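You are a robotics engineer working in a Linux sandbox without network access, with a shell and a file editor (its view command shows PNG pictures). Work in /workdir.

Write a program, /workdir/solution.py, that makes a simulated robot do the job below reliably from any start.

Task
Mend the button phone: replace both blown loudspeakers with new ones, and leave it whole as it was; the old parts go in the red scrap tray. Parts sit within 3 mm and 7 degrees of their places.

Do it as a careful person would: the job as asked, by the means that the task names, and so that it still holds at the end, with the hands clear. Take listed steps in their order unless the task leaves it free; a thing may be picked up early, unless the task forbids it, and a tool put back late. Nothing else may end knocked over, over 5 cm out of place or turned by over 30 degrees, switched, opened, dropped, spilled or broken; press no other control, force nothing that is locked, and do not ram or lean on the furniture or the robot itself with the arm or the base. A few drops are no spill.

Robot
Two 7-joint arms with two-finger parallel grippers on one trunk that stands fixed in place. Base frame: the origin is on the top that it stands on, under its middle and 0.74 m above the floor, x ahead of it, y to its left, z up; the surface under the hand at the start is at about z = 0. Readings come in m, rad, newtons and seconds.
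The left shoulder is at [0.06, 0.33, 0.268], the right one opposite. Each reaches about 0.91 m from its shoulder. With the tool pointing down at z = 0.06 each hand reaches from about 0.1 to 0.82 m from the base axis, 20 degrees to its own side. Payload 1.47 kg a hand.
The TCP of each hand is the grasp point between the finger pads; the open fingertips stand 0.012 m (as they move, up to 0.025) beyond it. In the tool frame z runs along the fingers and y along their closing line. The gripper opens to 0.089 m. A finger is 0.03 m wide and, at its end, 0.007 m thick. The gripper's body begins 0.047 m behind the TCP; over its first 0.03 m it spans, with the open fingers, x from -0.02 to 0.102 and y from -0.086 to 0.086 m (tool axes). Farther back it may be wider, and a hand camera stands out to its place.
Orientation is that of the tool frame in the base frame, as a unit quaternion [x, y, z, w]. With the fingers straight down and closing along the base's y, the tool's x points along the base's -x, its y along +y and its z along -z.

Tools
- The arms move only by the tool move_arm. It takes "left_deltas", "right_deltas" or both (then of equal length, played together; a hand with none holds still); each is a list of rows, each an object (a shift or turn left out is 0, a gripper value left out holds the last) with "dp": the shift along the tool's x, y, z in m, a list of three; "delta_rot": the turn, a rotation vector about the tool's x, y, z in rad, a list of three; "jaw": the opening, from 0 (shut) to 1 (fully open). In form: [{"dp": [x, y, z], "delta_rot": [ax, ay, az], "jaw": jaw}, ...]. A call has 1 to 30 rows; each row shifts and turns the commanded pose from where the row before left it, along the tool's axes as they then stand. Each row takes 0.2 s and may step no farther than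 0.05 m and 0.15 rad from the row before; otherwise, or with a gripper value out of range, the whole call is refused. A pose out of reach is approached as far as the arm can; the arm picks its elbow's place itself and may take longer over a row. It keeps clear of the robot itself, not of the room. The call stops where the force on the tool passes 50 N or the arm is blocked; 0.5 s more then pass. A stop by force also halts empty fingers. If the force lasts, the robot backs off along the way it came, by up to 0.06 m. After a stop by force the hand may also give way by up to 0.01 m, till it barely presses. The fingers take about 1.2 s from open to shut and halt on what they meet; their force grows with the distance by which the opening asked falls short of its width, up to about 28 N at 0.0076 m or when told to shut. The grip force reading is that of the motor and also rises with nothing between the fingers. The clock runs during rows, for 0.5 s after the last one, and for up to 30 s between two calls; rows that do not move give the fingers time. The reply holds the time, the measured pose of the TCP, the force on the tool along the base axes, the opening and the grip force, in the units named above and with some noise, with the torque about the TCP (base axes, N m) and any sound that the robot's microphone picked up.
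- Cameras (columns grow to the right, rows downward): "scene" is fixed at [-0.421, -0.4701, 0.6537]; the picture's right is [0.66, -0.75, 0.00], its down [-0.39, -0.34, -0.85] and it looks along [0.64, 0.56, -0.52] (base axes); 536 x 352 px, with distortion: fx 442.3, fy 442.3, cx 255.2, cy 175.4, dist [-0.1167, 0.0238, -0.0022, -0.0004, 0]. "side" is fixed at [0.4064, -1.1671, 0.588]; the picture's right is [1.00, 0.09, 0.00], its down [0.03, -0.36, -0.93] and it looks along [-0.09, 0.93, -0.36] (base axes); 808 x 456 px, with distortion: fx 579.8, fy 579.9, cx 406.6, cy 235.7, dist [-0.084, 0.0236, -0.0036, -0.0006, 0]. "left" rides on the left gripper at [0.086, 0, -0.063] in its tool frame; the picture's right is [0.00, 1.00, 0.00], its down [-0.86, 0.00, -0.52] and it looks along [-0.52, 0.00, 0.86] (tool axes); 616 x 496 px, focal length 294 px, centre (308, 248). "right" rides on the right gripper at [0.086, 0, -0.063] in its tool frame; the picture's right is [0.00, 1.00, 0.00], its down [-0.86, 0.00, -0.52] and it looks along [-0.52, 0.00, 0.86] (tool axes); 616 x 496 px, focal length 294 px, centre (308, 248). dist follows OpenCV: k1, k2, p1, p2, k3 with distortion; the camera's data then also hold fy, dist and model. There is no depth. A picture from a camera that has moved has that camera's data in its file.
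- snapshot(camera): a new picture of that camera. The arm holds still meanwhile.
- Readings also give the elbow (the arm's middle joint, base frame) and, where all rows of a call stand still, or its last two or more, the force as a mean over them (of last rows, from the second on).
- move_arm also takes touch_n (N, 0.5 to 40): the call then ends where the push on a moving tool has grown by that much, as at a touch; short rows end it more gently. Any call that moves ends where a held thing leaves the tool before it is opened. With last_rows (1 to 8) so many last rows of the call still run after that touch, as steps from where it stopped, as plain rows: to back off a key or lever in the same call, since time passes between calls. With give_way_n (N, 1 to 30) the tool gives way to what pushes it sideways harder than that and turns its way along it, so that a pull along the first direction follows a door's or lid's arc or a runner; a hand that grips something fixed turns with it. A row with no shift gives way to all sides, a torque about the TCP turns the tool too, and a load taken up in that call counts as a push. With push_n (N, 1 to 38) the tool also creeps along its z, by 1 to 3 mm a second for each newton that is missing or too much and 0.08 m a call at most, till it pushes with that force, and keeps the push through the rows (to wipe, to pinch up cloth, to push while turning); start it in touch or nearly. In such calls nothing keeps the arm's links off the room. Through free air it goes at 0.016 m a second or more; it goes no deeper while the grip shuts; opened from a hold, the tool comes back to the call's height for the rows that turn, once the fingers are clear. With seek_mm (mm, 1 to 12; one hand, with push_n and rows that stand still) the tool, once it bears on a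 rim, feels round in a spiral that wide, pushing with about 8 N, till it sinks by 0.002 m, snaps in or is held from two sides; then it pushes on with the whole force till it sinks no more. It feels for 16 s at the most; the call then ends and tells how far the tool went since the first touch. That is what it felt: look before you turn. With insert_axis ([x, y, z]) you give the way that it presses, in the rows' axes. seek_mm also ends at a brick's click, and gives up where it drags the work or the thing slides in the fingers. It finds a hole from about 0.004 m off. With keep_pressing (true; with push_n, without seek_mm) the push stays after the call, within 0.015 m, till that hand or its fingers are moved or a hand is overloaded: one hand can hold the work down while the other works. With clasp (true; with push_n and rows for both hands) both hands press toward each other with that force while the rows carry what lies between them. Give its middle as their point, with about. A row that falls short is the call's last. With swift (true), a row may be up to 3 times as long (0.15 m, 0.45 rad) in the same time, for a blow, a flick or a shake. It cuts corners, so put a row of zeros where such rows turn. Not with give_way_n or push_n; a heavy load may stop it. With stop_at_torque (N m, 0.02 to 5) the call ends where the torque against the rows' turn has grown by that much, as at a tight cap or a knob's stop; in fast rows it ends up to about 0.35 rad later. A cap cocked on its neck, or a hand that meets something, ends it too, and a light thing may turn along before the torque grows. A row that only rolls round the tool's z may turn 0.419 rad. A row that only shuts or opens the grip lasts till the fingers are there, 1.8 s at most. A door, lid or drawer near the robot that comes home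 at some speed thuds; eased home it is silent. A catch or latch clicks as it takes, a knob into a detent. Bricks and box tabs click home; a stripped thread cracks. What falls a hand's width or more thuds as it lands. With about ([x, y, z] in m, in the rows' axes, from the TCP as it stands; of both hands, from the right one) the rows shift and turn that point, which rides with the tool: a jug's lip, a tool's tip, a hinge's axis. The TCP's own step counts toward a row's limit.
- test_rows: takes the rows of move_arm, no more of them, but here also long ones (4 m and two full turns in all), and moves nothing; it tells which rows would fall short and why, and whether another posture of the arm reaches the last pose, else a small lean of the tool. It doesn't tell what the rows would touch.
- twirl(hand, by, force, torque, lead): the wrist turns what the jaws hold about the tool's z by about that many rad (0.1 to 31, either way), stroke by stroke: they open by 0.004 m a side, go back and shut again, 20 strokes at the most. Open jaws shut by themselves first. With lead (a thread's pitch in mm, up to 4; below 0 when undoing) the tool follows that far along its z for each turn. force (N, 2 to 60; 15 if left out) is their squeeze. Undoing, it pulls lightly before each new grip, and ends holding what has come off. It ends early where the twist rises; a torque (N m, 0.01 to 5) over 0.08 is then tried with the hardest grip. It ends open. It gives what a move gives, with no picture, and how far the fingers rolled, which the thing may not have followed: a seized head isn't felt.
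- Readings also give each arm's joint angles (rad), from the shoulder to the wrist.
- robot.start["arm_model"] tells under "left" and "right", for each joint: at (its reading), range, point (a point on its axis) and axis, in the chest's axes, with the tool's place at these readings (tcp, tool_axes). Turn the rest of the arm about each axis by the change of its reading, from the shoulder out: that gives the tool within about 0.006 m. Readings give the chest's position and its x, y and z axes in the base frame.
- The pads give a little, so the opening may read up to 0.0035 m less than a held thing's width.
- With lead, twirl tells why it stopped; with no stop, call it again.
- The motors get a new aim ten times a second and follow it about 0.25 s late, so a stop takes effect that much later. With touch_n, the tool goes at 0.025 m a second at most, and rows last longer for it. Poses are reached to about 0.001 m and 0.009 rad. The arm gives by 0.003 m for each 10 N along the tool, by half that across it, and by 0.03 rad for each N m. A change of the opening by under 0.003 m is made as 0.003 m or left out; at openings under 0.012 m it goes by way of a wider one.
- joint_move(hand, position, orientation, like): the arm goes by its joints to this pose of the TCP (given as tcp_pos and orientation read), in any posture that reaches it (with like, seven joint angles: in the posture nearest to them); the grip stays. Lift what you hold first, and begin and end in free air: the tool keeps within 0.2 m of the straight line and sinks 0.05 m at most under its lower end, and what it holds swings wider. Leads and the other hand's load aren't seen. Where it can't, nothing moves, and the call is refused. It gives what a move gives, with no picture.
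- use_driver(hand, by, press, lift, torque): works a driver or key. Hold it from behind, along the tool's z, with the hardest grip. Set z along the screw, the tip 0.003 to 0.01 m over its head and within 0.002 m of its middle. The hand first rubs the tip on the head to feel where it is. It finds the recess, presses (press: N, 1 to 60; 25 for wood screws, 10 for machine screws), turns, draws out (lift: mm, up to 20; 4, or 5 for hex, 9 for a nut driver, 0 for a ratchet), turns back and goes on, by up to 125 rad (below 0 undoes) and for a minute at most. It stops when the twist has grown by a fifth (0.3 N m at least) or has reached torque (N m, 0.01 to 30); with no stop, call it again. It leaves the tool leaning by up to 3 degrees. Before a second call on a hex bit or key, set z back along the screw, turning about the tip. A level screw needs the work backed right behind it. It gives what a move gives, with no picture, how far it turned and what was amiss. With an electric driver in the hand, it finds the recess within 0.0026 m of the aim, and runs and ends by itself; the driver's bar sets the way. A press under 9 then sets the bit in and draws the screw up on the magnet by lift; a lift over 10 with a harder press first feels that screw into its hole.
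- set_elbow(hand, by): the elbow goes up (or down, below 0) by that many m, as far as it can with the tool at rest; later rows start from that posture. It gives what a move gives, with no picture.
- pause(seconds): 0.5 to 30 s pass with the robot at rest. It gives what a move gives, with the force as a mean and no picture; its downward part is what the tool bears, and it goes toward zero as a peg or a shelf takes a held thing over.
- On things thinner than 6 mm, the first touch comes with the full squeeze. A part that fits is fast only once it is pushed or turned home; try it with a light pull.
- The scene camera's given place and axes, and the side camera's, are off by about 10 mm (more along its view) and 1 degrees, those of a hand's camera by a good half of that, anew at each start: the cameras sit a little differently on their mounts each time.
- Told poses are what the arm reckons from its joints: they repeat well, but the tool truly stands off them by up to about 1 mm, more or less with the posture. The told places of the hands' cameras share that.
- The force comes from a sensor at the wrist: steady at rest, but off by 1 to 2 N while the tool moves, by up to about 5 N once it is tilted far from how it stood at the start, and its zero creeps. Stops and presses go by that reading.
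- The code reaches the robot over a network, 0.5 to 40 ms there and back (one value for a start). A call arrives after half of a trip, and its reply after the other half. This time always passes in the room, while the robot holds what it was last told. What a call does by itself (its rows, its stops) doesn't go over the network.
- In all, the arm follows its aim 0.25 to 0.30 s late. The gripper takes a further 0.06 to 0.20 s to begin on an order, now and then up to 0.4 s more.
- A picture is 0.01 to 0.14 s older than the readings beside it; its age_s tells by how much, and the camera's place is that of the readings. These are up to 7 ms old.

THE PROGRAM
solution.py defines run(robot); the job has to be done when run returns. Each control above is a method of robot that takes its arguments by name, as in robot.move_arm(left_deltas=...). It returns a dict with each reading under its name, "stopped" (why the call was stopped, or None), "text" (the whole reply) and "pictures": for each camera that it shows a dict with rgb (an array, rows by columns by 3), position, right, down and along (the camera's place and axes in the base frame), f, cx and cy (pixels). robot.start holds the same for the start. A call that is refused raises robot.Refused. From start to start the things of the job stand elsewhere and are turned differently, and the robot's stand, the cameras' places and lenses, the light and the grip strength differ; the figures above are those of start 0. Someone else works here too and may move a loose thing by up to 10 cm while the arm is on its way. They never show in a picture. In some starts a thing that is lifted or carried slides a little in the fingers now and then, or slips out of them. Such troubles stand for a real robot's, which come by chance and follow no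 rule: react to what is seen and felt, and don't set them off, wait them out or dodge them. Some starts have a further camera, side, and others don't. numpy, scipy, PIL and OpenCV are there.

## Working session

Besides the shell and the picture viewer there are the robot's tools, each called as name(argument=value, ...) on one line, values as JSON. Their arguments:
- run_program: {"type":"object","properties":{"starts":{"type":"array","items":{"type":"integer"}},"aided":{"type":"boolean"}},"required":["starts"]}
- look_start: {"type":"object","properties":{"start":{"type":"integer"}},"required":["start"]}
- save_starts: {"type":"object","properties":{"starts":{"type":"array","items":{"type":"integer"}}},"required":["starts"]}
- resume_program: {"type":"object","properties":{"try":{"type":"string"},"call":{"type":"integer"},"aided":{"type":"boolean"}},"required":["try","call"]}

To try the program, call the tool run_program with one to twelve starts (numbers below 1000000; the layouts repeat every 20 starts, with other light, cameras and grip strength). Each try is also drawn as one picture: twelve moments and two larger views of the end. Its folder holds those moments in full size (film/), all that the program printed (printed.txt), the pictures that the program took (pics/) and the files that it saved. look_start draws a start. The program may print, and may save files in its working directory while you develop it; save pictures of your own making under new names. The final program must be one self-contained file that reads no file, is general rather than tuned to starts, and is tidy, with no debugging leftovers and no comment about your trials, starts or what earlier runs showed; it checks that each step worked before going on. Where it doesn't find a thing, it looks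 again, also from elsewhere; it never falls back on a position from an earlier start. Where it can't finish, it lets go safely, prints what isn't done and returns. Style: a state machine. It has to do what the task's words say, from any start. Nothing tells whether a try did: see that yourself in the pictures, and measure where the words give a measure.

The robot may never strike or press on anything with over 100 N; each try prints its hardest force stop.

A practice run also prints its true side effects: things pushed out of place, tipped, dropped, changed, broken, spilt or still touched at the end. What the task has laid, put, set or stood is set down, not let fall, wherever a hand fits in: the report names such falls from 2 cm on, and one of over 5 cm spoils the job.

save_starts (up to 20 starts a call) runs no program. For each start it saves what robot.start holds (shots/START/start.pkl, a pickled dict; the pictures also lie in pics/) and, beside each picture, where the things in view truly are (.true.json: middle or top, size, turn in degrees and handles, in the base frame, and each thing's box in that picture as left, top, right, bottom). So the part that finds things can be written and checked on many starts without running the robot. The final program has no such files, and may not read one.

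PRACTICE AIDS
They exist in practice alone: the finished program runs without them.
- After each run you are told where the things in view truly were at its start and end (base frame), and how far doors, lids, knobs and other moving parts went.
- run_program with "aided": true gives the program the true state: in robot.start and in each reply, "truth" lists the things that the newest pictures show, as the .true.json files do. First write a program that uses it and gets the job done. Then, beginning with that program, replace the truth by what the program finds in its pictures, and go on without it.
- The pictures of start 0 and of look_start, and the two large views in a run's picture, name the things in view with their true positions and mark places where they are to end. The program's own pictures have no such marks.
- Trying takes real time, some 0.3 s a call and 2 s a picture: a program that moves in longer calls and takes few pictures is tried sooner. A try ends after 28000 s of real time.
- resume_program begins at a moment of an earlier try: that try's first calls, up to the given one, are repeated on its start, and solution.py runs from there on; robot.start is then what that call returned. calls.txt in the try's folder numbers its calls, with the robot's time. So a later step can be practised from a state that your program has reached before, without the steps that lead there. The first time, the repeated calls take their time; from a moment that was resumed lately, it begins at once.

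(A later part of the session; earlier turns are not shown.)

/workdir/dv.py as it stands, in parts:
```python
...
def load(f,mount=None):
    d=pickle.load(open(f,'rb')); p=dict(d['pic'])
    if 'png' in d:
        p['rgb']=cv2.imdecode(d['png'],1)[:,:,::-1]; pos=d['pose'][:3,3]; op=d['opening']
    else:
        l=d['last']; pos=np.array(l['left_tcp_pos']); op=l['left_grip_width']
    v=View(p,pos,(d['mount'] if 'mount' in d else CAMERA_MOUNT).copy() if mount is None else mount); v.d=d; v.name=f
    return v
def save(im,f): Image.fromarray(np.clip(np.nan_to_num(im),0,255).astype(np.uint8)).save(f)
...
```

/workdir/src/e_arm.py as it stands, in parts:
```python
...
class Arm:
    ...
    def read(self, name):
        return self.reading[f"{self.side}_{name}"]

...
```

run_program(starts=[0,1,2,3,4,5,6,7,8,9,10,11], aided=true)

```text
start 0: the program ran to its end; ended at 5 s after 6 calls; force stops 0; side effects: none; picture: runs/013_start0/film.png
truly, at the start (base frame, m): new loudspeaker middle [0.077, -0.058, 0.005], turned 178.0 degrees; new loudspeaker middle [0.397, 0.078, 0.005], turned 174.0 degrees; button phone body middle [0.275, 0.16, 0.024], turned -90.0 degrees; green back cover middle [0.275, 0.16, 0.038], turned -90.0 degrees; red scrap tray top [0.275, -0.225, 0.004], turned -90.0 degrees; spares board middle [0.275, -0.06, 0.004], turned -90.0 degrees; button phone leaflet middle [0.638, 0.102, 0.133], turned -96.0 degrees; red scrap tray middle [0.275, -0.225, 0.013], turned -90.0 degrees
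truly, at the end (base frame, m): new loudspeaker middle [0.077, -0.058, 0.005], turned 178.0 degrees; new loudspeaker middle [0.397, 0.078, 0.005], turned 174.0 degrees; button phone body middle [0.275, 0.16, 0.024], turned -90.0 degrees; green back cover middle [0.275, 0.16, 0.038], turned -90.0 degrees; red scrap tray top [0.275, -0.225, 0.004], turned -90.0 degrees; red scrap tray middle [0.275, -0.225, 0.013], turned -90.0 degrees; spares board middle [0.275, -0.06, 0.004], turned -90.0 degrees; button phone leaflet middle [0.638, 0.102, 0.133], turned -96.0 degrees
right 3.7 [1.063, -0.185, -0.642, 1.843, 0.126, 1.937, -2.67] [0.081, -0.3569, 0.5641] [0.0008 0.001 ]
left 5.1 [1.061, -0.183, -0.641, 1.841, 0.127, 1.937, -2.665] [0.0818, 0.3559, 0.5639] [0.0004 0.0058]

start 1: the program ran to its end; ended at 10 s after 6 calls; force stops 0; side effects: none; picture: runs/013_start1/film.png
truly, at the start (base frame, m): new loudspeaker middle [0.368, 0.085, 0.005], turned 137.0 degrees; new loudspeaker middle [0.327, -0.031, 0.013], turned 176.0 degrees; button phone body middle [0.275, 0.16, 0.024], turned -90.0 degrees; green back cover middle [0.275, 0.16, 0.038], turned -90.0 degrees; red scrap tray top [0.275, -0.225, 0.004], turned -90.0 degrees; button phone leaflet middle [0.525, 0.102, 0.133], turned -94.0 degrees; spares board middle [0.273, -0.059, 0.004], turned -105.0 degrees; red scrap tray middle [0.275, -0.225, 0.013], turned -90.0 degrees
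truly, at the end (base frame, m): new loudspeaker middle [0.368, 0.085, 0.005], turned 137.0 degrees; new loudspeaker middle [0.327, -0.031, 0.013], turned 176.0 degrees; button phone body middle [0.275, 0.16, 0.024], turned -90.0 degrees; green back cover middle [0.275, 0.16, 0.038], turned -90.0 degrees; red scrap tray top [0.275, -0.225, 0.004], turned -90.0 degrees; button phone leaflet middle [0.525, 0.102, 0.133], turned -94.0 degrees; red scrap tray middle [0.275, -0.225, 0.013], turned -90.0 degrees; spares board middle [0.273, -0.059, 0.004], turned -105.0 degrees
right 3.4 [1.051, -0.185, -0.63, 1.845, 0.127, 1.937, -2.667] [0.081, -0.3561, 0.5638] [0.0005 0.0058]
left 10.3 [1.051, -0.183, -0.634, 1.845, 0.131, 1.937, -2.67] [0.0809, 0.356, 0.5641] [0.0003 0.0034]

start 2: the program ran to its end; ended at 10 s after 6 calls; force stops 0; side effects: none; picture: runs/013_start2/film.png
truly, at the start (base frame, m): new loudspeaker middle [0.177, 0.205, 0.005], turned -161.0 degrees; new loudspeaker middle [0.337, 0.189, 0.005], turned -98.0 degrees; button phone body middle [0.275, 0.16, 0.024], turned -90.0 degrees; green back cover middle [0.275, 0.16, 0.038], turned -90.0 degrees; red scrap tray top [0.275, -0.225, 0.004], turned -90.0 degrees; spares board middle [0.275, -0.06, 0.004], turned -90.0 degrees; button phone leaflet middle [0.507, 0.29, 0.133], turned -86.0 degrees; red scrap tray middle [0.275, -0.225, 0.013], turned -90.0 degrees
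truly, at the end (base frame, m): new loudspeaker middle [0.177, 0.205, 0.005], turned -161.0 degrees; new loudspeaker middle [0.337, 0.189, 0.005], turned -98.0 degrees; button phone body middle [0.275, 0.16, 0.024], turned -90.0 degrees; green back cover middle [0.275, 0.16, 0.038], turned -90.0 degrees; red scrap tray top [0.275, -0.225, 0.004], turned -90.0 degrees; button phone leaflet middle [0.507, 0.29, 0.133], turned -86.0 degrees; red scrap tray middle [0.275, -0.225, 0.013], turned -90.0 degrees; spares board middle [0.275, -0.06, 0.004], turned -90.0 degrees
right 3.7 [1.052, -0.19, -0.634, 1.848, 0.127, 1.934, -2.672] [0.0801, -0.358, 0.5639] [0.0009 0.007 ]
left 10.2 [1.007, -0.175, -0.595, 1.843, 0.136, 1.941, -2.684] [0.0799, 0.353, 0.5639] [0.0007 0.0079]

start 3: the program ran to its end; ended at 10 s after 6 calls; force stops 0; side effects: none; picture: runs/013_start3/film.png
truly, at the start (base frame, m): new loudspeaker middle [0.119, -0.209, 0.005], turned 42.0 degrees; new loudspeaker middle [0.332, -0.394, 0.005], turned -124.0 degrees; button phone body middle [0.223, -0.117, 0.024], turned -45.0 degrees; green back cover middle [0.223, -0.117, 0.038], turned -45.0 degrees; red scrap tray top [0.495, -0.389, 0.004], turned -45.0 degrees; button phone leaflet middle [0.413, -0.024, 0.133], turned -42.0 degrees; spares board middle [0.378, -0.272, 0.004], turned -45.0 degrees; red scrap tray middle [0.495, -0.389, 0.013], turned -45.0 degrees
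truly, at the end (base frame, m): new loudspeaker middle [0.119, -0.209, 0.005], turned 42.0 degrees; new loudspeaker middle [0.332, -0.394, 0.005], turned -124.0 degrees; button phone body middle [0.223, -0.117, 0.024], turned -45.0 degrees; green back cover middle [0.223, -0.117, 0.038], turned -45.0 degrees; red scrap tray top [0.495, -0.389, 0.004], turned -45.0 degrees; button phone leaflet middle [0.413, -0.024, 0.133], turned -42.0 degrees; spares board middle [0.378, -0.272, 0.004], turned -45.0 degrees; red scrap tray middle [0.495, -0.389, 0.013], turned -45.0 degrees
left 3.6 [1.044, -0.185, -0.627, 1.845, 0.129, 1.937, -2.677] [0.0809, 0.3562, 0.564] [0.0008 0.0041]
right 10.2 [1.0, -0.178, -0.586, 1.845, 0.134, 1.937, -2.679] [0.0799, -0.3529, 0.5642] [0.0002 0.001 ]

start 4: the program ran to its end; ended at 5 s after 6 calls; force stops 0; side effects: none; picture: runs/013_start4/film.png
truly, at the start (base frame, m): new loudspeaker middle [0.44, -0.016, 0.005], turned -156.0 degrees; new loudspeaker middle [0.207, -0.018, 0.013], turned -41.0 degrees; button phone body middle [0.275, 0.16, 0.024], turned -90.0 degrees; green back cover middle [0.275, 0.16, 0.038], turned -90.0 degrees; red scrap tray top [0.275, -0.225, 0.004], turned -90.0 degrees; red scrap tray middle [0.275, -0.225, 0.013], turned -90.0 degrees; button phone leaflet middle [0.547, 0.257, 0.133], turned -88.0 degrees; spares board middle [0.2, -0.068, 0.004], turned -82.0 degrees
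truly, at the end (base frame, m): new loudspeaker middle [0.44, -0.016, 0.005], turned -156.0 degrees; new loudspeaker middle [0.207, -0.018, 0.013], turned -41.0 degrees; button phone body middle [0.275, 0.16, 0.024], turned -90.0 degrees; green back cover middle [0.275, 0.16, 0.038], turned -90.0 degrees; red scrap tray top [0.275, -0.225, 0.004], turned -90.0 degrees; button phone leaflet middle [0.547, 0.257, 0.133], turned -88.0 degrees; red scrap tray middle [0.275, -0.225, 0.013], turned -90.0 degrees; spares board middle [0.2, -0.068, 0.004], turned -82.0 degrees
right 3.6 [1.052, -0.187, -0.63, 1.847, 0.127, 1.936, -2.672] [0.0808, -0.3559, 0.564] [0.0002 0.004 ]
left 4.9 [1.045, -0.183, -0.627, 1.847, 0.129, 1.937, -2.674] [0.081, 0.3559, 0.5638] [0.0003 0.0041]

start 5: the program ran to its end; ended at 6 s after 6 calls; force stops 0; side effects: none; picture: runs/013_start5/film.png
truly, at the start (base frame, m): new loudspeaker middle [0.403, 0.01, 0.011], turned -7.0 degrees; new loudspeaker middle [0.294, -0.106, 0.013], turned -173.0 degrees; button phone body middle [0.275, 0.16, 0.024], turned -90.0 degrees; green back cover middle [0.275, 0.16, 0.038], turned -90.0 degrees; red scrap tray top [0.275, -0.225, 0.004], turned -90.0 degrees; button phone leaflet middle [0.644, 0.233, 0.133], turned -91.0 degrees; spares board middle [0.348, -0.052, 0.004], turned -105.0 degrees; red scrap tray middle [0.275, -0.225, 0.013], turned -90.0 degrees
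truly, at the end (base frame, m): new loudspeaker middle [0.403, 0.01, 0.011], turned -7.0 degrees; new loudspeaker middle [0.294, -0.106, 0.013], turned -173.0 degrees; button phone body middle [0.275, 0.16, 0.024], turned -90.0 degrees; green back cover middle [0.275, 0.16, 0.038], turned -90.0 degrees; red scrap tray top [0.275, -0.225, 0.004], turned -90.0 degrees; red scrap tray middle [0.275, -0.225, 0.013], turned -90.0 degrees; spares board middle [0.348, -0.052, 0.004], turned -105.0 degrees; button phone leaflet middle [0.644, 0.233, 0.133], turned -91.0 degrees
right 4.1 [1.054, -0.187, -0.632, 1.845, 0.126, 1.936, -2.669] [0.0811, -0.3561, 0.564] [0.0005 0.0058]
left 5.8 [1.045, -0.187, -0.623, 1.848, 0.126, 1.934, -2.667] [0.0799, 0.3559, 0.5642] [0.0005 0.007 ]

start 6: the program ran to its end; ended at 5 s after 6 calls; force stops 0; side effects: none; picture: runs/013_start6/film.png
truly, at the start (base frame, m): new loudspeaker middle [0.226, 0.001, 0.009], turned 69.0 degrees; new loudspeaker middle [0.39, 0.193, 0.005], turned -27.0 degrees; button phone body middle [0.275, 0.16, 0.024], turned -90.0 degrees; green back cover middle [0.275, 0.16, 0.038], turned -90.0 degrees; red scrap tray top [0.275, -0.225, 0.004], turned -90.0 degrees; button phone leaflet middle [0.563, 0.054, 0.133], turned -97.0 degrees; red scrap tray middle [0.275, -0.225, 0.013], turned -90.0 degrees; spares board middle [0.161, -0.053, 0.004], turned -117.0 degrees
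truly, at the end (base frame, m): new loudspeaker middle [0.226, 0.001, 0.009], turned 69.0 degrees; new loudspeaker middle [0.39, 0.193, 0.005], turned -27.0 degrees; button phone body middle [0.275, 0.16, 0.024], turned -90.0 degrees; green back cover middle [0.275, 0.16, 0.038], turned -90.0 degrees; red scrap tray top [0.275, -0.225, 0.004], turned -90.0 degrees; red scrap tray middle [0.275, -0.225, 0.013], turned -90.0 degrees; button phone leaflet middle [0.563, 0.054, 0.133], turned -97.0 degrees; spares board middle [0.161, -0.053, 0.004], turned -117.0 degrees
right 3.6 [1.045, -0.188, -0.627, 1.847, 0.129, 1.936, -2.676] [0.08, -0.3571, 0.5638] [0.0009 0.0067]
left 5.1 [1.058, -0.182, -0.637, 1.841, 0.127, 1.939, -2.672] [0.0818, 0.3548, 0.564] [0.0005 0.0046]

start 7: the program ran to its end; ended at 11 s after 6 calls; force stops 0; side effects: none; picture: runs/013_start7/film.png
truly, at the start (base frame, m): new loudspeaker middle [0.102, 0.138, 0.005], turned -169.0 degrees; new loudspeaker middle [0.192, 0.139, 0.005], turned -70.0 degrees; button phone body middle [0.275, 0.16, 0.024], turned -90.0 degrees; green back cover middle [0.275, 0.16, 0.038], turned -90.0 degrees; red scrap tray top [0.275, -0.225, 0.004], turned -90.0 degrees; button phone leaflet middle [0.616, 0.135, 0.133], turned -100.0 degrees; spares board middle [0.275, -0.06, 0.004], turned -90.0 degrees; red scrap tray middle [0.275, -0.225, 0.013], turned -90.0 degrees
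truly, at the end (base frame, m): new loudspeaker middle [0.102, 0.138, 0.005], turned -169.0 degrees; new loudspeaker middle [0.192, 0.139, 0.005], turned -70.0 degrees; button phone body middle [0.275, 0.16, 0.024], turned -90.0 degrees; green back cover middle [0.275, 0.16, 0.038], turned -90.0 degrees; red scrap tray top [0.275, -0.225, 0.004], turned -90.0 degrees; red scrap tray middle [0.275, -0.225, 0.013], turned -90.0 degrees; spares board middle [0.275, -0.06, 0.004], turned -90.0 degrees; button phone leaflet middle [0.616, 0.135, 0.133], turned -100.0 degrees
right 4.4 [1.051, -0.185, -0.632, 1.847, 0.129, 1.936, -2.669] [0.081, -0.3561, 0.564] [0.0003 0.0023]
left 11.4 [0.988, -0.178, -0.578, 1.845, 0.138, 1.937, -2.683] [0.0791, 0.3531, 0.5639] [0.0004 0.0023]

start 8: the program ran to its end; ended at 10 s after 6 calls; force stops 0; side effects: none; picture: runs/013_start8/film.png
truly, at the start (base frame, m): new loudspeaker middle [0.175, 0.051, 0.013], turned -42.0 degrees; new loudspeaker middle [0.117, -0.017, 0.01], turned 176.0 degrees; button phone body middle [0.275, 0.16, 0.024], turned -90.0 degrees; green back cover middle [0.275, 0.16, 0.038], turned -90.0 degrees; red scrap tray top [0.275, -0.225, 0.004], turned -90.0 degrees; button phone leaflet middle [0.597, 0.113, 0.133], turned -88.0 degrees; red scrap tray middle [0.275, -0.225, 0.013], turned -90.0 degrees; spares board middle [0.185, -0.014, 0.004], turned -53.0 degrees
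truly, at the end (base frame, m): new loudspeaker middle [0.175, 0.051, 0.013], turned -42.0 degrees; new loudspeaker middle [0.117, -0.017, 0.01], turned 176.0 degrees; button phone body middle [0.275, 0.16, 0.024], turned -90.0 degrees; green back cover middle [0.275, 0.16, 0.038], turned -90.0 degrees; red scrap tray top [0.275, -0.225, 0.004], turned -90.0 degrees; red scrap tray middle [0.275, -0.225, 0.013], turned -90.0 degrees; button phone leaflet middle [0.597, 0.113, 0.133], turned -88.0 degrees; spares board middle [0.185, -0.014, 0.004], turned -53.0 degrees
right 3.4 [1.045, -0.188, -0.625, 1.847, 0.127, 1.934, -2.669] [0.0801, -0.3571, 0.564] [0.0004 0.0074]
left 10.2 [0.997, -0.18, -0.585, 1.847, 0.134, 1.937, -2.677] [0.079, 0.3529, 0.5639] [0.0004 0.0041]

start 9: the program ran to its end; ended at 5 s after 6 calls; force stops 0; side effects: none; picture: runs/013_start9/film.png
truly, at the start (base frame, m): new loudspeaker middle [0.153, 0.15, 0.005], turned -142.0 degrees; new loudspeaker middle [0.187, -0.095, 0.013], turned -140.0 degrees; button phone body middle [0.275, 0.16, 0.024], turned -90.0 degrees; green back cover middle [0.275, 0.16, 0.038], turned -90.0 degrees; red scrap tray top [0.275, -0.225, 0.004], turned -90.0 degrees; button phone leaflet middle [0.548, 0.24, 0.133], turned -73.0 degrees; spares board middle [0.175, -0.025, 0.004], turned -99.0 degrees; red scrap tray middle [0.275, -0.225, 0.013], turned -90.0 degrees
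truly, at the end (base frame, m): new loudspeaker middle [0.153, 0.15, 0.005], turned -142.0 degrees; new loudspeaker middle [0.187, -0.095, 0.013], turned -140.0 degrees; button phone body middle [0.275, 0.16, 0.024], turned -90.0 degrees; green back cover middle [0.275, 0.16, 0.038], turned -90.0 degrees; red scrap tray top [0.275, -0.225, 0.004], turned -90.0 degrees; button phone leaflet middle [0.548, 0.24, 0.133], turned -73.0 degrees; red scrap tray middle [0.275, -0.225, 0.013], turned -90.0 degrees; spares board middle [0.175, -0.025, 0.004], turned -99.0 degrees
right 3.7 [1.047, -0.19, -0.628, 1.85, 0.129, 1.932, -2.67] [0.0799, -0.357, 0.5638] [0.0009 0.0053]
left 5.1 [1.063, -0.182, -0.642, 1.841, 0.129, 1.939, -2.672] [0.082, 0.3548, 0.5641] [0.0004 0.0022]

start 10: the program ran to its end; ended at 11 s after 6 calls; force stops 0; side effects: none; picture: runs/013_start10/film.png
truly, at the start (base frame, m): new loudspeaker middle [0.186, 0.137, 0.005], turned -75.0 degrees; new loudspeaker middle [0.151, 0.094, 0.005], turned 78.0 degrees; button phone body middle [0.275, 0.16, 0.024], turned -90.0 degrees; green back cover middle [0.275, 0.16, 0.038], turned -90.0 degrees; red scrap tray top [0.275, -0.225, 0.004], turned -90.0 degrees; button phone leaflet middle [0.511, 0.062, 0.133], turned -97.0 degrees; spares board middle [0.275, -0.06, 0.004], turned -90.0 degrees; red scrap tray middle [0.275, -0.225, 0.013], turned -90.0 degrees
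truly, at the end (base frame, m): new loudspeaker middle [0.186, 0.137, 0.005], turned -75.0 degrees; new loudspeaker middle [0.151, 0.094, 0.005], turned 78.0 degrees; button phone body middle [0.275, 0.16, 0.024], turned -90.0 degrees; green back cover middle [0.275, 0.16, 0.038], turned -90.0 degrees; red scrap tray top [0.275, -0.225, 0.004], turned -90.0 degrees; button phone leaflet middle [0.511, 0.062, 0.133], turned -97.0 degrees; red scrap tray middle [0.275, -0.225, 0.013], turned -90.0 degrees; spares board middle [0.275, -0.06, 0.004], turned -90.0 degrees
right 4.0 [1.051, -0.185, -0.63, 1.845, 0.127, 1.936, -2.669] [0.0809, -0.356, 0.564] [0.0002 0.0045]
left 10.9 [1.023, -0.18, -0.607, 1.843, 0.129, 1.937, -2.677] [0.0811, 0.3539, 0.564] [0.0005 0.0053]

start 11: the program ran to its end; ended at 11 s after 6 calls; force stops 0; side effects: none; picture: runs/013_start11/film.png
truly, at the start (base frame, m): new loudspeaker middle [0.356, 0.199, 0.005], turned 13.0 degrees; new loudspeaker middle [0.323, -0.024, 0.013], turned -29.0 degrees; button phone body middle [0.275, 0.16, 0.024], turned -90.0 degrees; green back cover middle [0.275, 0.16, 0.038], turned -90.0 degrees; red scrap tray top [0.275, -0.225, 0.004], turned -90.0 degrees; spares board middle [0.287, -0.063, 0.004], turned -90.0 degrees; button phone leaflet middle [0.605, 0.138, 0.133], turned -107.0 degrees; red scrap tray middle [0.275, -0.225, 0.013], turned -90.0 degrees
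truly, at the end (base frame, m): new loudspeaker middle [0.356, 0.199, 0.005], turned 13.0 degrees; new loudspeaker middle [0.323, -0.024, 0.013], turned -29.0 degrees; button phone body middle [0.275, 0.16, 0.024], turned -90.0 degrees; green back cover middle [0.275, 0.16, 0.038], turned -90.0 degrees; red scrap tray top [0.275, -0.225, 0.004], turned -90.0 degrees; red scrap tray middle [0.275, -0.225, 0.013], turned -90.0 degrees; spares board middle [0.287, -0.063, 0.004], turned -90.0 degrees; button phone leaflet middle [0.605, 0.138, 0.133], turned -107.0 degrees
right 3.6 [1.045, -0.185, -0.628, 1.847, 0.133, 1.937, -2.672] [0.081, -0.3561, 0.5641] [0.0004 0.0041]
left 10.4 [1.044, -0.183, -0.628, 1.845, 0.133, 1.937, -2.676] [0.0811, 0.3558, 0.5641] [0.0004 0.0053]
```

run_program(starts=[12,13,14,15,16,17,18,19], aided=true)

```text
start 12: the program ran to its end; ended at 5 s after 6 calls; force stops 0; side effects: none; picture: runs/014_start12/film.png
truly, at the start (base frame, m): new loudspeaker middle [0.361, 0.014, 0.005], turned 125.0 degrees; new loudspeaker middle [0.154, 0.052, 0.005], turned 47.0 degrees; button phone body middle [0.275, 0.16, 0.024], turned -90.0 degrees; green back cover middle [0.275, 0.16, 0.038], turned -90.0 degrees; red scrap tray top [0.275, -0.225, 0.004], turned -90.0 degrees; button phone leaflet middle [0.516, 0.041, 0.133], turned -98.0 degrees; spares board middle [0.275, -0.06, 0.004], turned -90.0 degrees; red scrap tray middle [0.275, -0.225, 0.013], turned -90.0 degrees
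truly, at the end (base frame, m): new loudspeaker middle [0.361, 0.014, 0.005], turned 125.0 degrees; new loudspeaker middle [0.154, 0.052, 0.005], turned 47.0 degrees; button phone body middle [0.275, 0.16, 0.024], turned -90.0 degrees; green back cover middle [0.275, 0.16, 0.038], turned -90.0 degrees; red scrap tray top [0.275, -0.225, 0.004], turned -90.0 degrees; button phone leaflet middle [0.516, 0.041, 0.133], turned -98.0 degrees; red scrap tray middle [0.275, -0.225, 0.013], turned -90.0 degrees; spares board middle [0.275, -0.06, 0.004], turned -90.0 degrees
right 3.5 [1.059, -0.187, -0.639, 1.847, 0.127, 1.934, -2.669] [0.0809, -0.3571, 0.5642] [0.0003 0.004 ]
left 4.8 [1.068, -0.19, -0.644, 1.847, 0.124, 1.934, -2.665] [0.0808, 0.3571, 0.564] [0.0004 0.0058]

start 13: the program ran to its end; ended at 4 s after 6 calls; force stops 0; side effects: none; picture: runs/014_start13/film.png
truly, at the start (base frame, m): new loudspeaker middle [0.391, -0.107, 0.005], turned 121.0 degrees; new loudspeaker middle [0.308, 0.01, 0.005], turned 41.0 degrees; button phone body middle [0.225, 0.11, 0.024], turned -90.0 degrees; green back cover middle [0.225, 0.11, 0.038], turned -90.0 degrees; red scrap tray top [0.225, -0.275, 0.004], turned -90.0 degrees; button phone leaflet middle [0.501, 0.225, 0.133], turned -79.0 degrees; spares board middle [0.225, -0.11, 0.004], turned -90.0 degrees; red scrap tray middle [0.225, -0.275, 0.013], turned -90.0 degrees
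truly, at the end (base frame, m): new loudspeaker middle [0.391, -0.107, 0.005], turned 121.0 degrees; new loudspeaker middle [0.308, 0.01, 0.005], turned 41.0 degrees; button phone body middle [0.225, 0.11, 0.024], turned -90.0 degrees; green back cover middle [0.225, 0.11, 0.038], turned -90.0 degrees; red scrap tray top [0.225, -0.275, 0.004], turned -90.0 degrees; button phone leaflet middle [0.501, 0.225, 0.133], turned -79.0 degrees; spares board middle [0.225, -0.11, 0.004], turned -90.0 degrees; red scrap tray middle [0.225, -0.275, 0.013], turned -90.0 degrees
right 2.9 [1.056, -0.188, -0.635, 1.85, 0.129, 1.932, -2.67] [0.0798, -0.3569, 0.5639] [0.0008 0.0023]
left 4.1 [1.047, -0.182, -0.627, 1.843, 0.126, 1.937, -2.672] [0.081, 0.3549, 0.564] [0.0004 0.0057]

start 14: the program ran to its end; ended at 5 s after 6 calls; force stops 0; side effects: none; picture: runs/014_start14/film.png
truly, at the start (base frame, m): new loudspeaker middle [0.16, -0.091, 0.005], turned -159.0 degrees; new loudspeaker middle [0.423, -0.035, 0.009], turned -114.0 degrees; button phone body middle [0.275, 0.16, 0.024], turned -90.0 degrees; green back cover middle [0.275, 0.16, 0.038], turned -90.0 degrees; red scrap tray top [0.275, -0.225, 0.004], turned -90.0 degrees; button phone leaflet middle [0.629, 0.181, 0.133], turned -90.0 degrees; spares board middle [0.345, -0.017, 0.004], turned -61.0 degrees; red scrap tray middle [0.275, -0.225, 0.013], turned -90.0 degrees
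truly, at the end (base frame, m): new loudspeaker middle [0.16, -0.091, 0.005], turned -159.0 degrees; new loudspeaker middle [0.423, -0.035, 0.009], turned -114.0 degrees; button phone body middle [0.275, 0.16, 0.024], turned -90.0 degrees; green back cover middle [0.275, 0.16, 0.038], turned -90.0 degrees; red scrap tray top [0.275, -0.225, 0.004], turned -90.0 degrees; red scrap tray middle [0.275, -0.225, 0.013], turned -90.0 degrees; spares board middle [0.345, -0.017, 0.004], turned -61.0 degrees; button phone leaflet middle [0.629, 0.181, 0.133], turned -90.0 degrees
right 3.4 [1.051, -0.187, -0.63, 1.847, 0.127, 1.936, -2.665] [0.081, -0.3558, 0.564] [0.0002 0.0057]
left 4.9 [1.052, -0.185, -0.634, 1.845, 0.127, 1.936, -2.669] [0.081, 0.3561, 0.5641] [0.0004 0.004 ]

start 15: the program ran to its end; ended at 5 s after 6 calls; force stops 0; side effects: none; picture: runs/014_start15/film.png
truly, at the start (base frame, m): new loudspeaker middle [0.205, -0.085, 0.013], turned -148.0 degrees; new loudspeaker middle [0.13, -0.007, 0.013], turned -97.0 degrees; button phone body middle [0.275, 0.16, 0.024], turned -90.0 degrees; green back cover middle [0.275, 0.16, 0.038], turned -90.0 degrees; red scrap tray top [0.275, -0.225, 0.004], turned -90.0 degrees; red scrap tray middle [0.275, -0.225, 0.013], turned -90.0 degrees; button phone leaflet middle [0.588, 0.273, 0.133], turned -89.0 degrees; spares board middle [0.172, -0.045, 0.004], turned -101.0 degrees
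truly, at the end (base frame, m): new loudspeaker middle [0.205, -0.085, 0.013], turned -148.0 degrees; new loudspeaker middle [0.13, -0.007, 0.013], turned -97.0 degrees; button phone body middle [0.275, 0.16, 0.024], turned -90.0 degrees; green back cover middle [0.275, 0.16, 0.038], turned -90.0 degrees; red scrap tray top [0.275, -0.225, 0.004], turned -90.0 degrees; red scrap tray middle [0.275, -0.225, 0.013], turned -90.0 degrees; button phone leaflet middle [0.588, 0.273, 0.133], turned -89.0 degrees; spares board middle [0.172, -0.045, 0.004], turned -101.0 degrees
right 3.6 [1.061, -0.183, -0.639, 1.843, 0.127, 1.937, -2.669] [0.0809, -0.356, 0.5639] [0.0001 0.0041]
left 4.9 [1.052, -0.183, -0.632, 1.843, 0.129, 1.937, -2.672] [0.081, 0.356, 0.5639] [0.0004 0.0023]

start 16: the program ran to its end; ended at 10 s after 6 calls; force stops 0; side effects: none; picture: runs/014_start16/film.png
truly, at the start (base frame, m): new loudspeaker middle [0.333, 0.015, 0.01], turned -157.0 degrees; new loudspeaker middle [0.353, -0.153, 0.005], turned 105.0 degrees; button phone body middle [0.175, 0.16, 0.024], turned -90.0 degrees; green back cover middle [0.175, 0.16, 0.038], turned -90.0 degrees; red scrap tray top [0.175, -0.225, 0.004], turned -90.0 degrees; button phone leaflet middle [0.426, 0.297, 0.133], turned -89.0 degrees; spares board middle [0.286, -0.017, 0.004], turned -60.0 degrees; red scrap tray middle [0.175, -0.225, 0.013], turned -90.0 degrees
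truly, at the end (base frame, m): new loudspeaker middle [0.333, 0.015, 0.01], turned -157.0 degrees; new loudspeaker middle [0.353, -0.153, 0.005], turned 105.0 degrees; button phone body middle [0.175, 0.16, 0.024], turned -90.0 degrees; green back cover middle [0.175, 0.16, 0.038], turned -90.0 degrees; red scrap tray top [0.175, -0.225, 0.004], turned -90.0 degrees; button phone leaflet middle [0.426, 0.297, 0.133], turned -89.0 degrees; red scrap tray middle [0.175, -0.225, 0.013], turned -90.0 degrees; spares board middle [0.286, -0.017, 0.004], turned -60.0 degrees
right 3.8 [1.049, -0.185, -0.632, 1.847, 0.133, 1.937, -2.674] [0.0811, -0.3559, 0.5641] [0.0005 0.0049]
left 10.4 [1.033, -0.188, -0.614, 1.85, 0.129, 1.932, -2.672] [0.08, 0.3561, 0.564] [0.0008 0.0058]

start 17: the program ran to its end; ended at 5 s after 6 calls; force stops 0; side effects: none; picture: runs/014_start17/film.png
truly, at the start (base frame, m): new loudspeaker middle [0.131, 0.066, 0.005], turned -13.0 degrees; new loudspeaker middle [0.349, 0.124, 0.005], turned -175.0 degrees; button phone body middle [0.275, 0.16, 0.024], turned -90.0 degrees; green back cover middle [0.275, 0.16, 0.038], turned -90.0 degrees; red scrap tray top [0.275, -0.225, 0.004], turned -90.0 degrees; button phone leaflet middle [0.517, 0.091, 0.133], turned -98.0 degrees; spares board middle [0.275, -0.06, 0.004], turned -90.0 degrees; red scrap tray middle [0.275, -0.225, 0.013], turned -90.0 degrees
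truly, at the end (base frame, m): new loudspeaker middle [0.131, 0.066, 0.005], turned -13.0 degrees; new loudspeaker middle [0.349, 0.124, 0.005], turned -175.0 degrees; button phone body middle [0.275, 0.16, 0.024], turned -90.0 degrees; green back cover middle [0.275, 0.16, 0.038], turned -90.0 degrees; red scrap tray top [0.275, -0.225, 0.004], turned -90.0 degrees; button phone leaflet middle [0.517, 0.091, 0.133], turned -98.0 degrees; red scrap tray middle [0.275, -0.225, 0.013], turned -90.0 degrees; spares board middle [0.275, -0.06, 0.004], turned -90.0 degrees
right 3.2 [1.054, -0.183, -0.634, 1.843, 0.127, 1.937, -2.672] [0.0809, -0.356, 0.564] [0.0005 0.003 ]
left 4.7 [1.056, -0.183, -0.632, 1.843, 0.126, 1.939, -2.669] [0.081, 0.3552, 0.5639] [0.0005 0.0072]

start 18: the program ran to its end; ended at 11 s after 6 calls; force stops 0; side effects: none; picture: runs/014_start18/film.png
truly, at the start (base frame, m): new loudspeaker middle [0.212, -0.064, 0.013], turned -59.0 degrees; new loudspeaker middle [0.047, 0.096, 0.005], turned 79.0 degrees; button phone body middle [0.225, 0.16, 0.024], turned -90.0 degrees; green back cover middle [0.225, 0.16, 0.038], turned -90.0 degrees; red scrap tray top [0.225, -0.225, 0.004], turned -90.0 degrees; button phone leaflet middle [0.547, 0.143, 0.133], turned -104.0 degrees; spares board middle [0.247, -0.045, 0.004], turned -78.0 degrees; red scrap tray middle [0.225, -0.225, 0.013], turned -90.0 degrees
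truly, at the end (base frame, m): new loudspeaker middle [0.212, -0.064, 0.013], turned -59.0 degrees; new loudspeaker middle [0.047, 0.096, 0.005], turned 79.0 degrees; button phone body middle [0.225, 0.16, 0.024], turned -90.0 degrees; green back cover middle [0.225, 0.16, 0.038], turned -90.0 degrees; red scrap tray top [0.225, -0.225, 0.004], turned -90.0 degrees; button phone leaflet middle [0.547, 0.143, 0.133], turned -104.0 degrees; red scrap tray middle [0.225, -0.225, 0.013], turned -90.0 degrees; spares board middle [0.247, -0.045, 0.004], turned -78.0 degrees
right 4.1 [1.051, -0.185, -0.63, 1.847, 0.129, 1.936, -2.67] [0.0809, -0.3559, 0.564] [0.0002 0.004 ]
left 10.4 [1.077, -0.19, -0.654, 1.847, 0.126, 1.936, -2.663] [0.0809, 0.3581, 0.5641] [0.0004 0.0023]

start 19: the program ran to its end; ended at 4 s after 6 calls; force stops 0; side effects: none; picture: runs/014_start19/film.png
truly, at the start (base frame, m): new loudspeaker middle [0.372, 0.121, 0.005], turned 83.0 degrees; new loudspeaker middle [0.138, -0.026, 0.005], turned -32.0 degrees; button phone body middle [0.275, 0.16, 0.024], turned -90.0 degrees; green back cover middle [0.275, 0.16, 0.038], turned -90.0 degrees; red scrap tray top [0.275, -0.225, 0.004], turned -90.0 degrees; button phone leaflet middle [0.51, 0.07, 0.133], turned -89.0 degrees; spares board middle [0.275, -0.06, 0.004], turned -90.0 degrees; red scrap tray middle [0.275, -0.225, 0.013], turned -90.0 degrees
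truly, at the end (base frame, m): new loudspeaker middle [0.372, 0.121, 0.005], turned 83.0 degrees; new loudspeaker middle [0.138, -0.026, 0.005], turned -32.0 degrees; button phone body middle [0.275, 0.16, 0.024], turned -90.0 degrees; green back cover middle [0.275, 0.16, 0.038], turned -90.0 degrees; red scrap tray top [0.275, -0.225, 0.004], turned -90.0 degrees; button phone leaflet middle [0.51, 0.07, 0.133], turned -89.0 degrees; red scrap tray middle [0.275, -0.225, 0.013], turned -90.0 degrees; spares board middle [0.275, -0.06, 0.004], turned -90.0 degrees
right 3.0 [1.049, -0.185, -0.63, 1.845, 0.129, 1.937, -2.672] [0.0812, -0.3562, 0.5639] [0.0006 0.001 ]
left 4.3 [1.054, -0.185, -0.634, 1.845, 0.126, 1.937, -2.67] [0.081, 0.356, 0.564] [0.0001 0.0041]
```

```bash
cd /workdir; cat > tmp/t5.py <<'E'
exec(open('/workdir/dv.py').read())
def masks(rgb):
    r,g,b=cv2.GaussianBlur(rgb,(0,0),1).transpose(2,0,1)+1
    mat=(b>1.2*r)&(b>g)&(b>50); wood=(r>1.5*b)&(r>1.1*g)&(r<1.6*g)&(r>60)
    L=np.log(np.dstack([r,g,b]))
    edge=(cv2.dilate(L,np.ones((3,3)))-cv2.erode(L,np.ones((3,3)))).max(2)
    pale=~mat&~wood&(np.minimum(np.minimum(r,g),b)>.6*np.maximum(r,b))&(g>80)
    return mat,wood,edge,pale
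ims=[]
for s,k in((3,1),(3,2),(4,2),(6,2),(9,1),(16,1),(16,2),(15,1)):
    v=load(glob.glob(f'/workdir/runs/01[34]_start{s}/v00{k}.pkl')[0])
    mat,wood,edge,pale=masks(v.rgb)
    o=np.zeros_like(v.rgb); o[mat]=(0,0,200); o[wood]=(150,100,0); o[pale]=255; o[(mat|wood)&(edge>.13)]=(255,0,0)
    ims.append(np.hstack([v.rgb[::-1,::-1],o[::-1,::-1]]))
save(cv2.resize(np.vstack([np.hstack(ims[i:i+2]) for i in range(0,8,2)]),None,fx=.78,fy=.78,interpolation=cv2.INTER_AREA),'/workdir/tmp/o.png')
E
python tmp/t5.py
```

```text
(no output)
```

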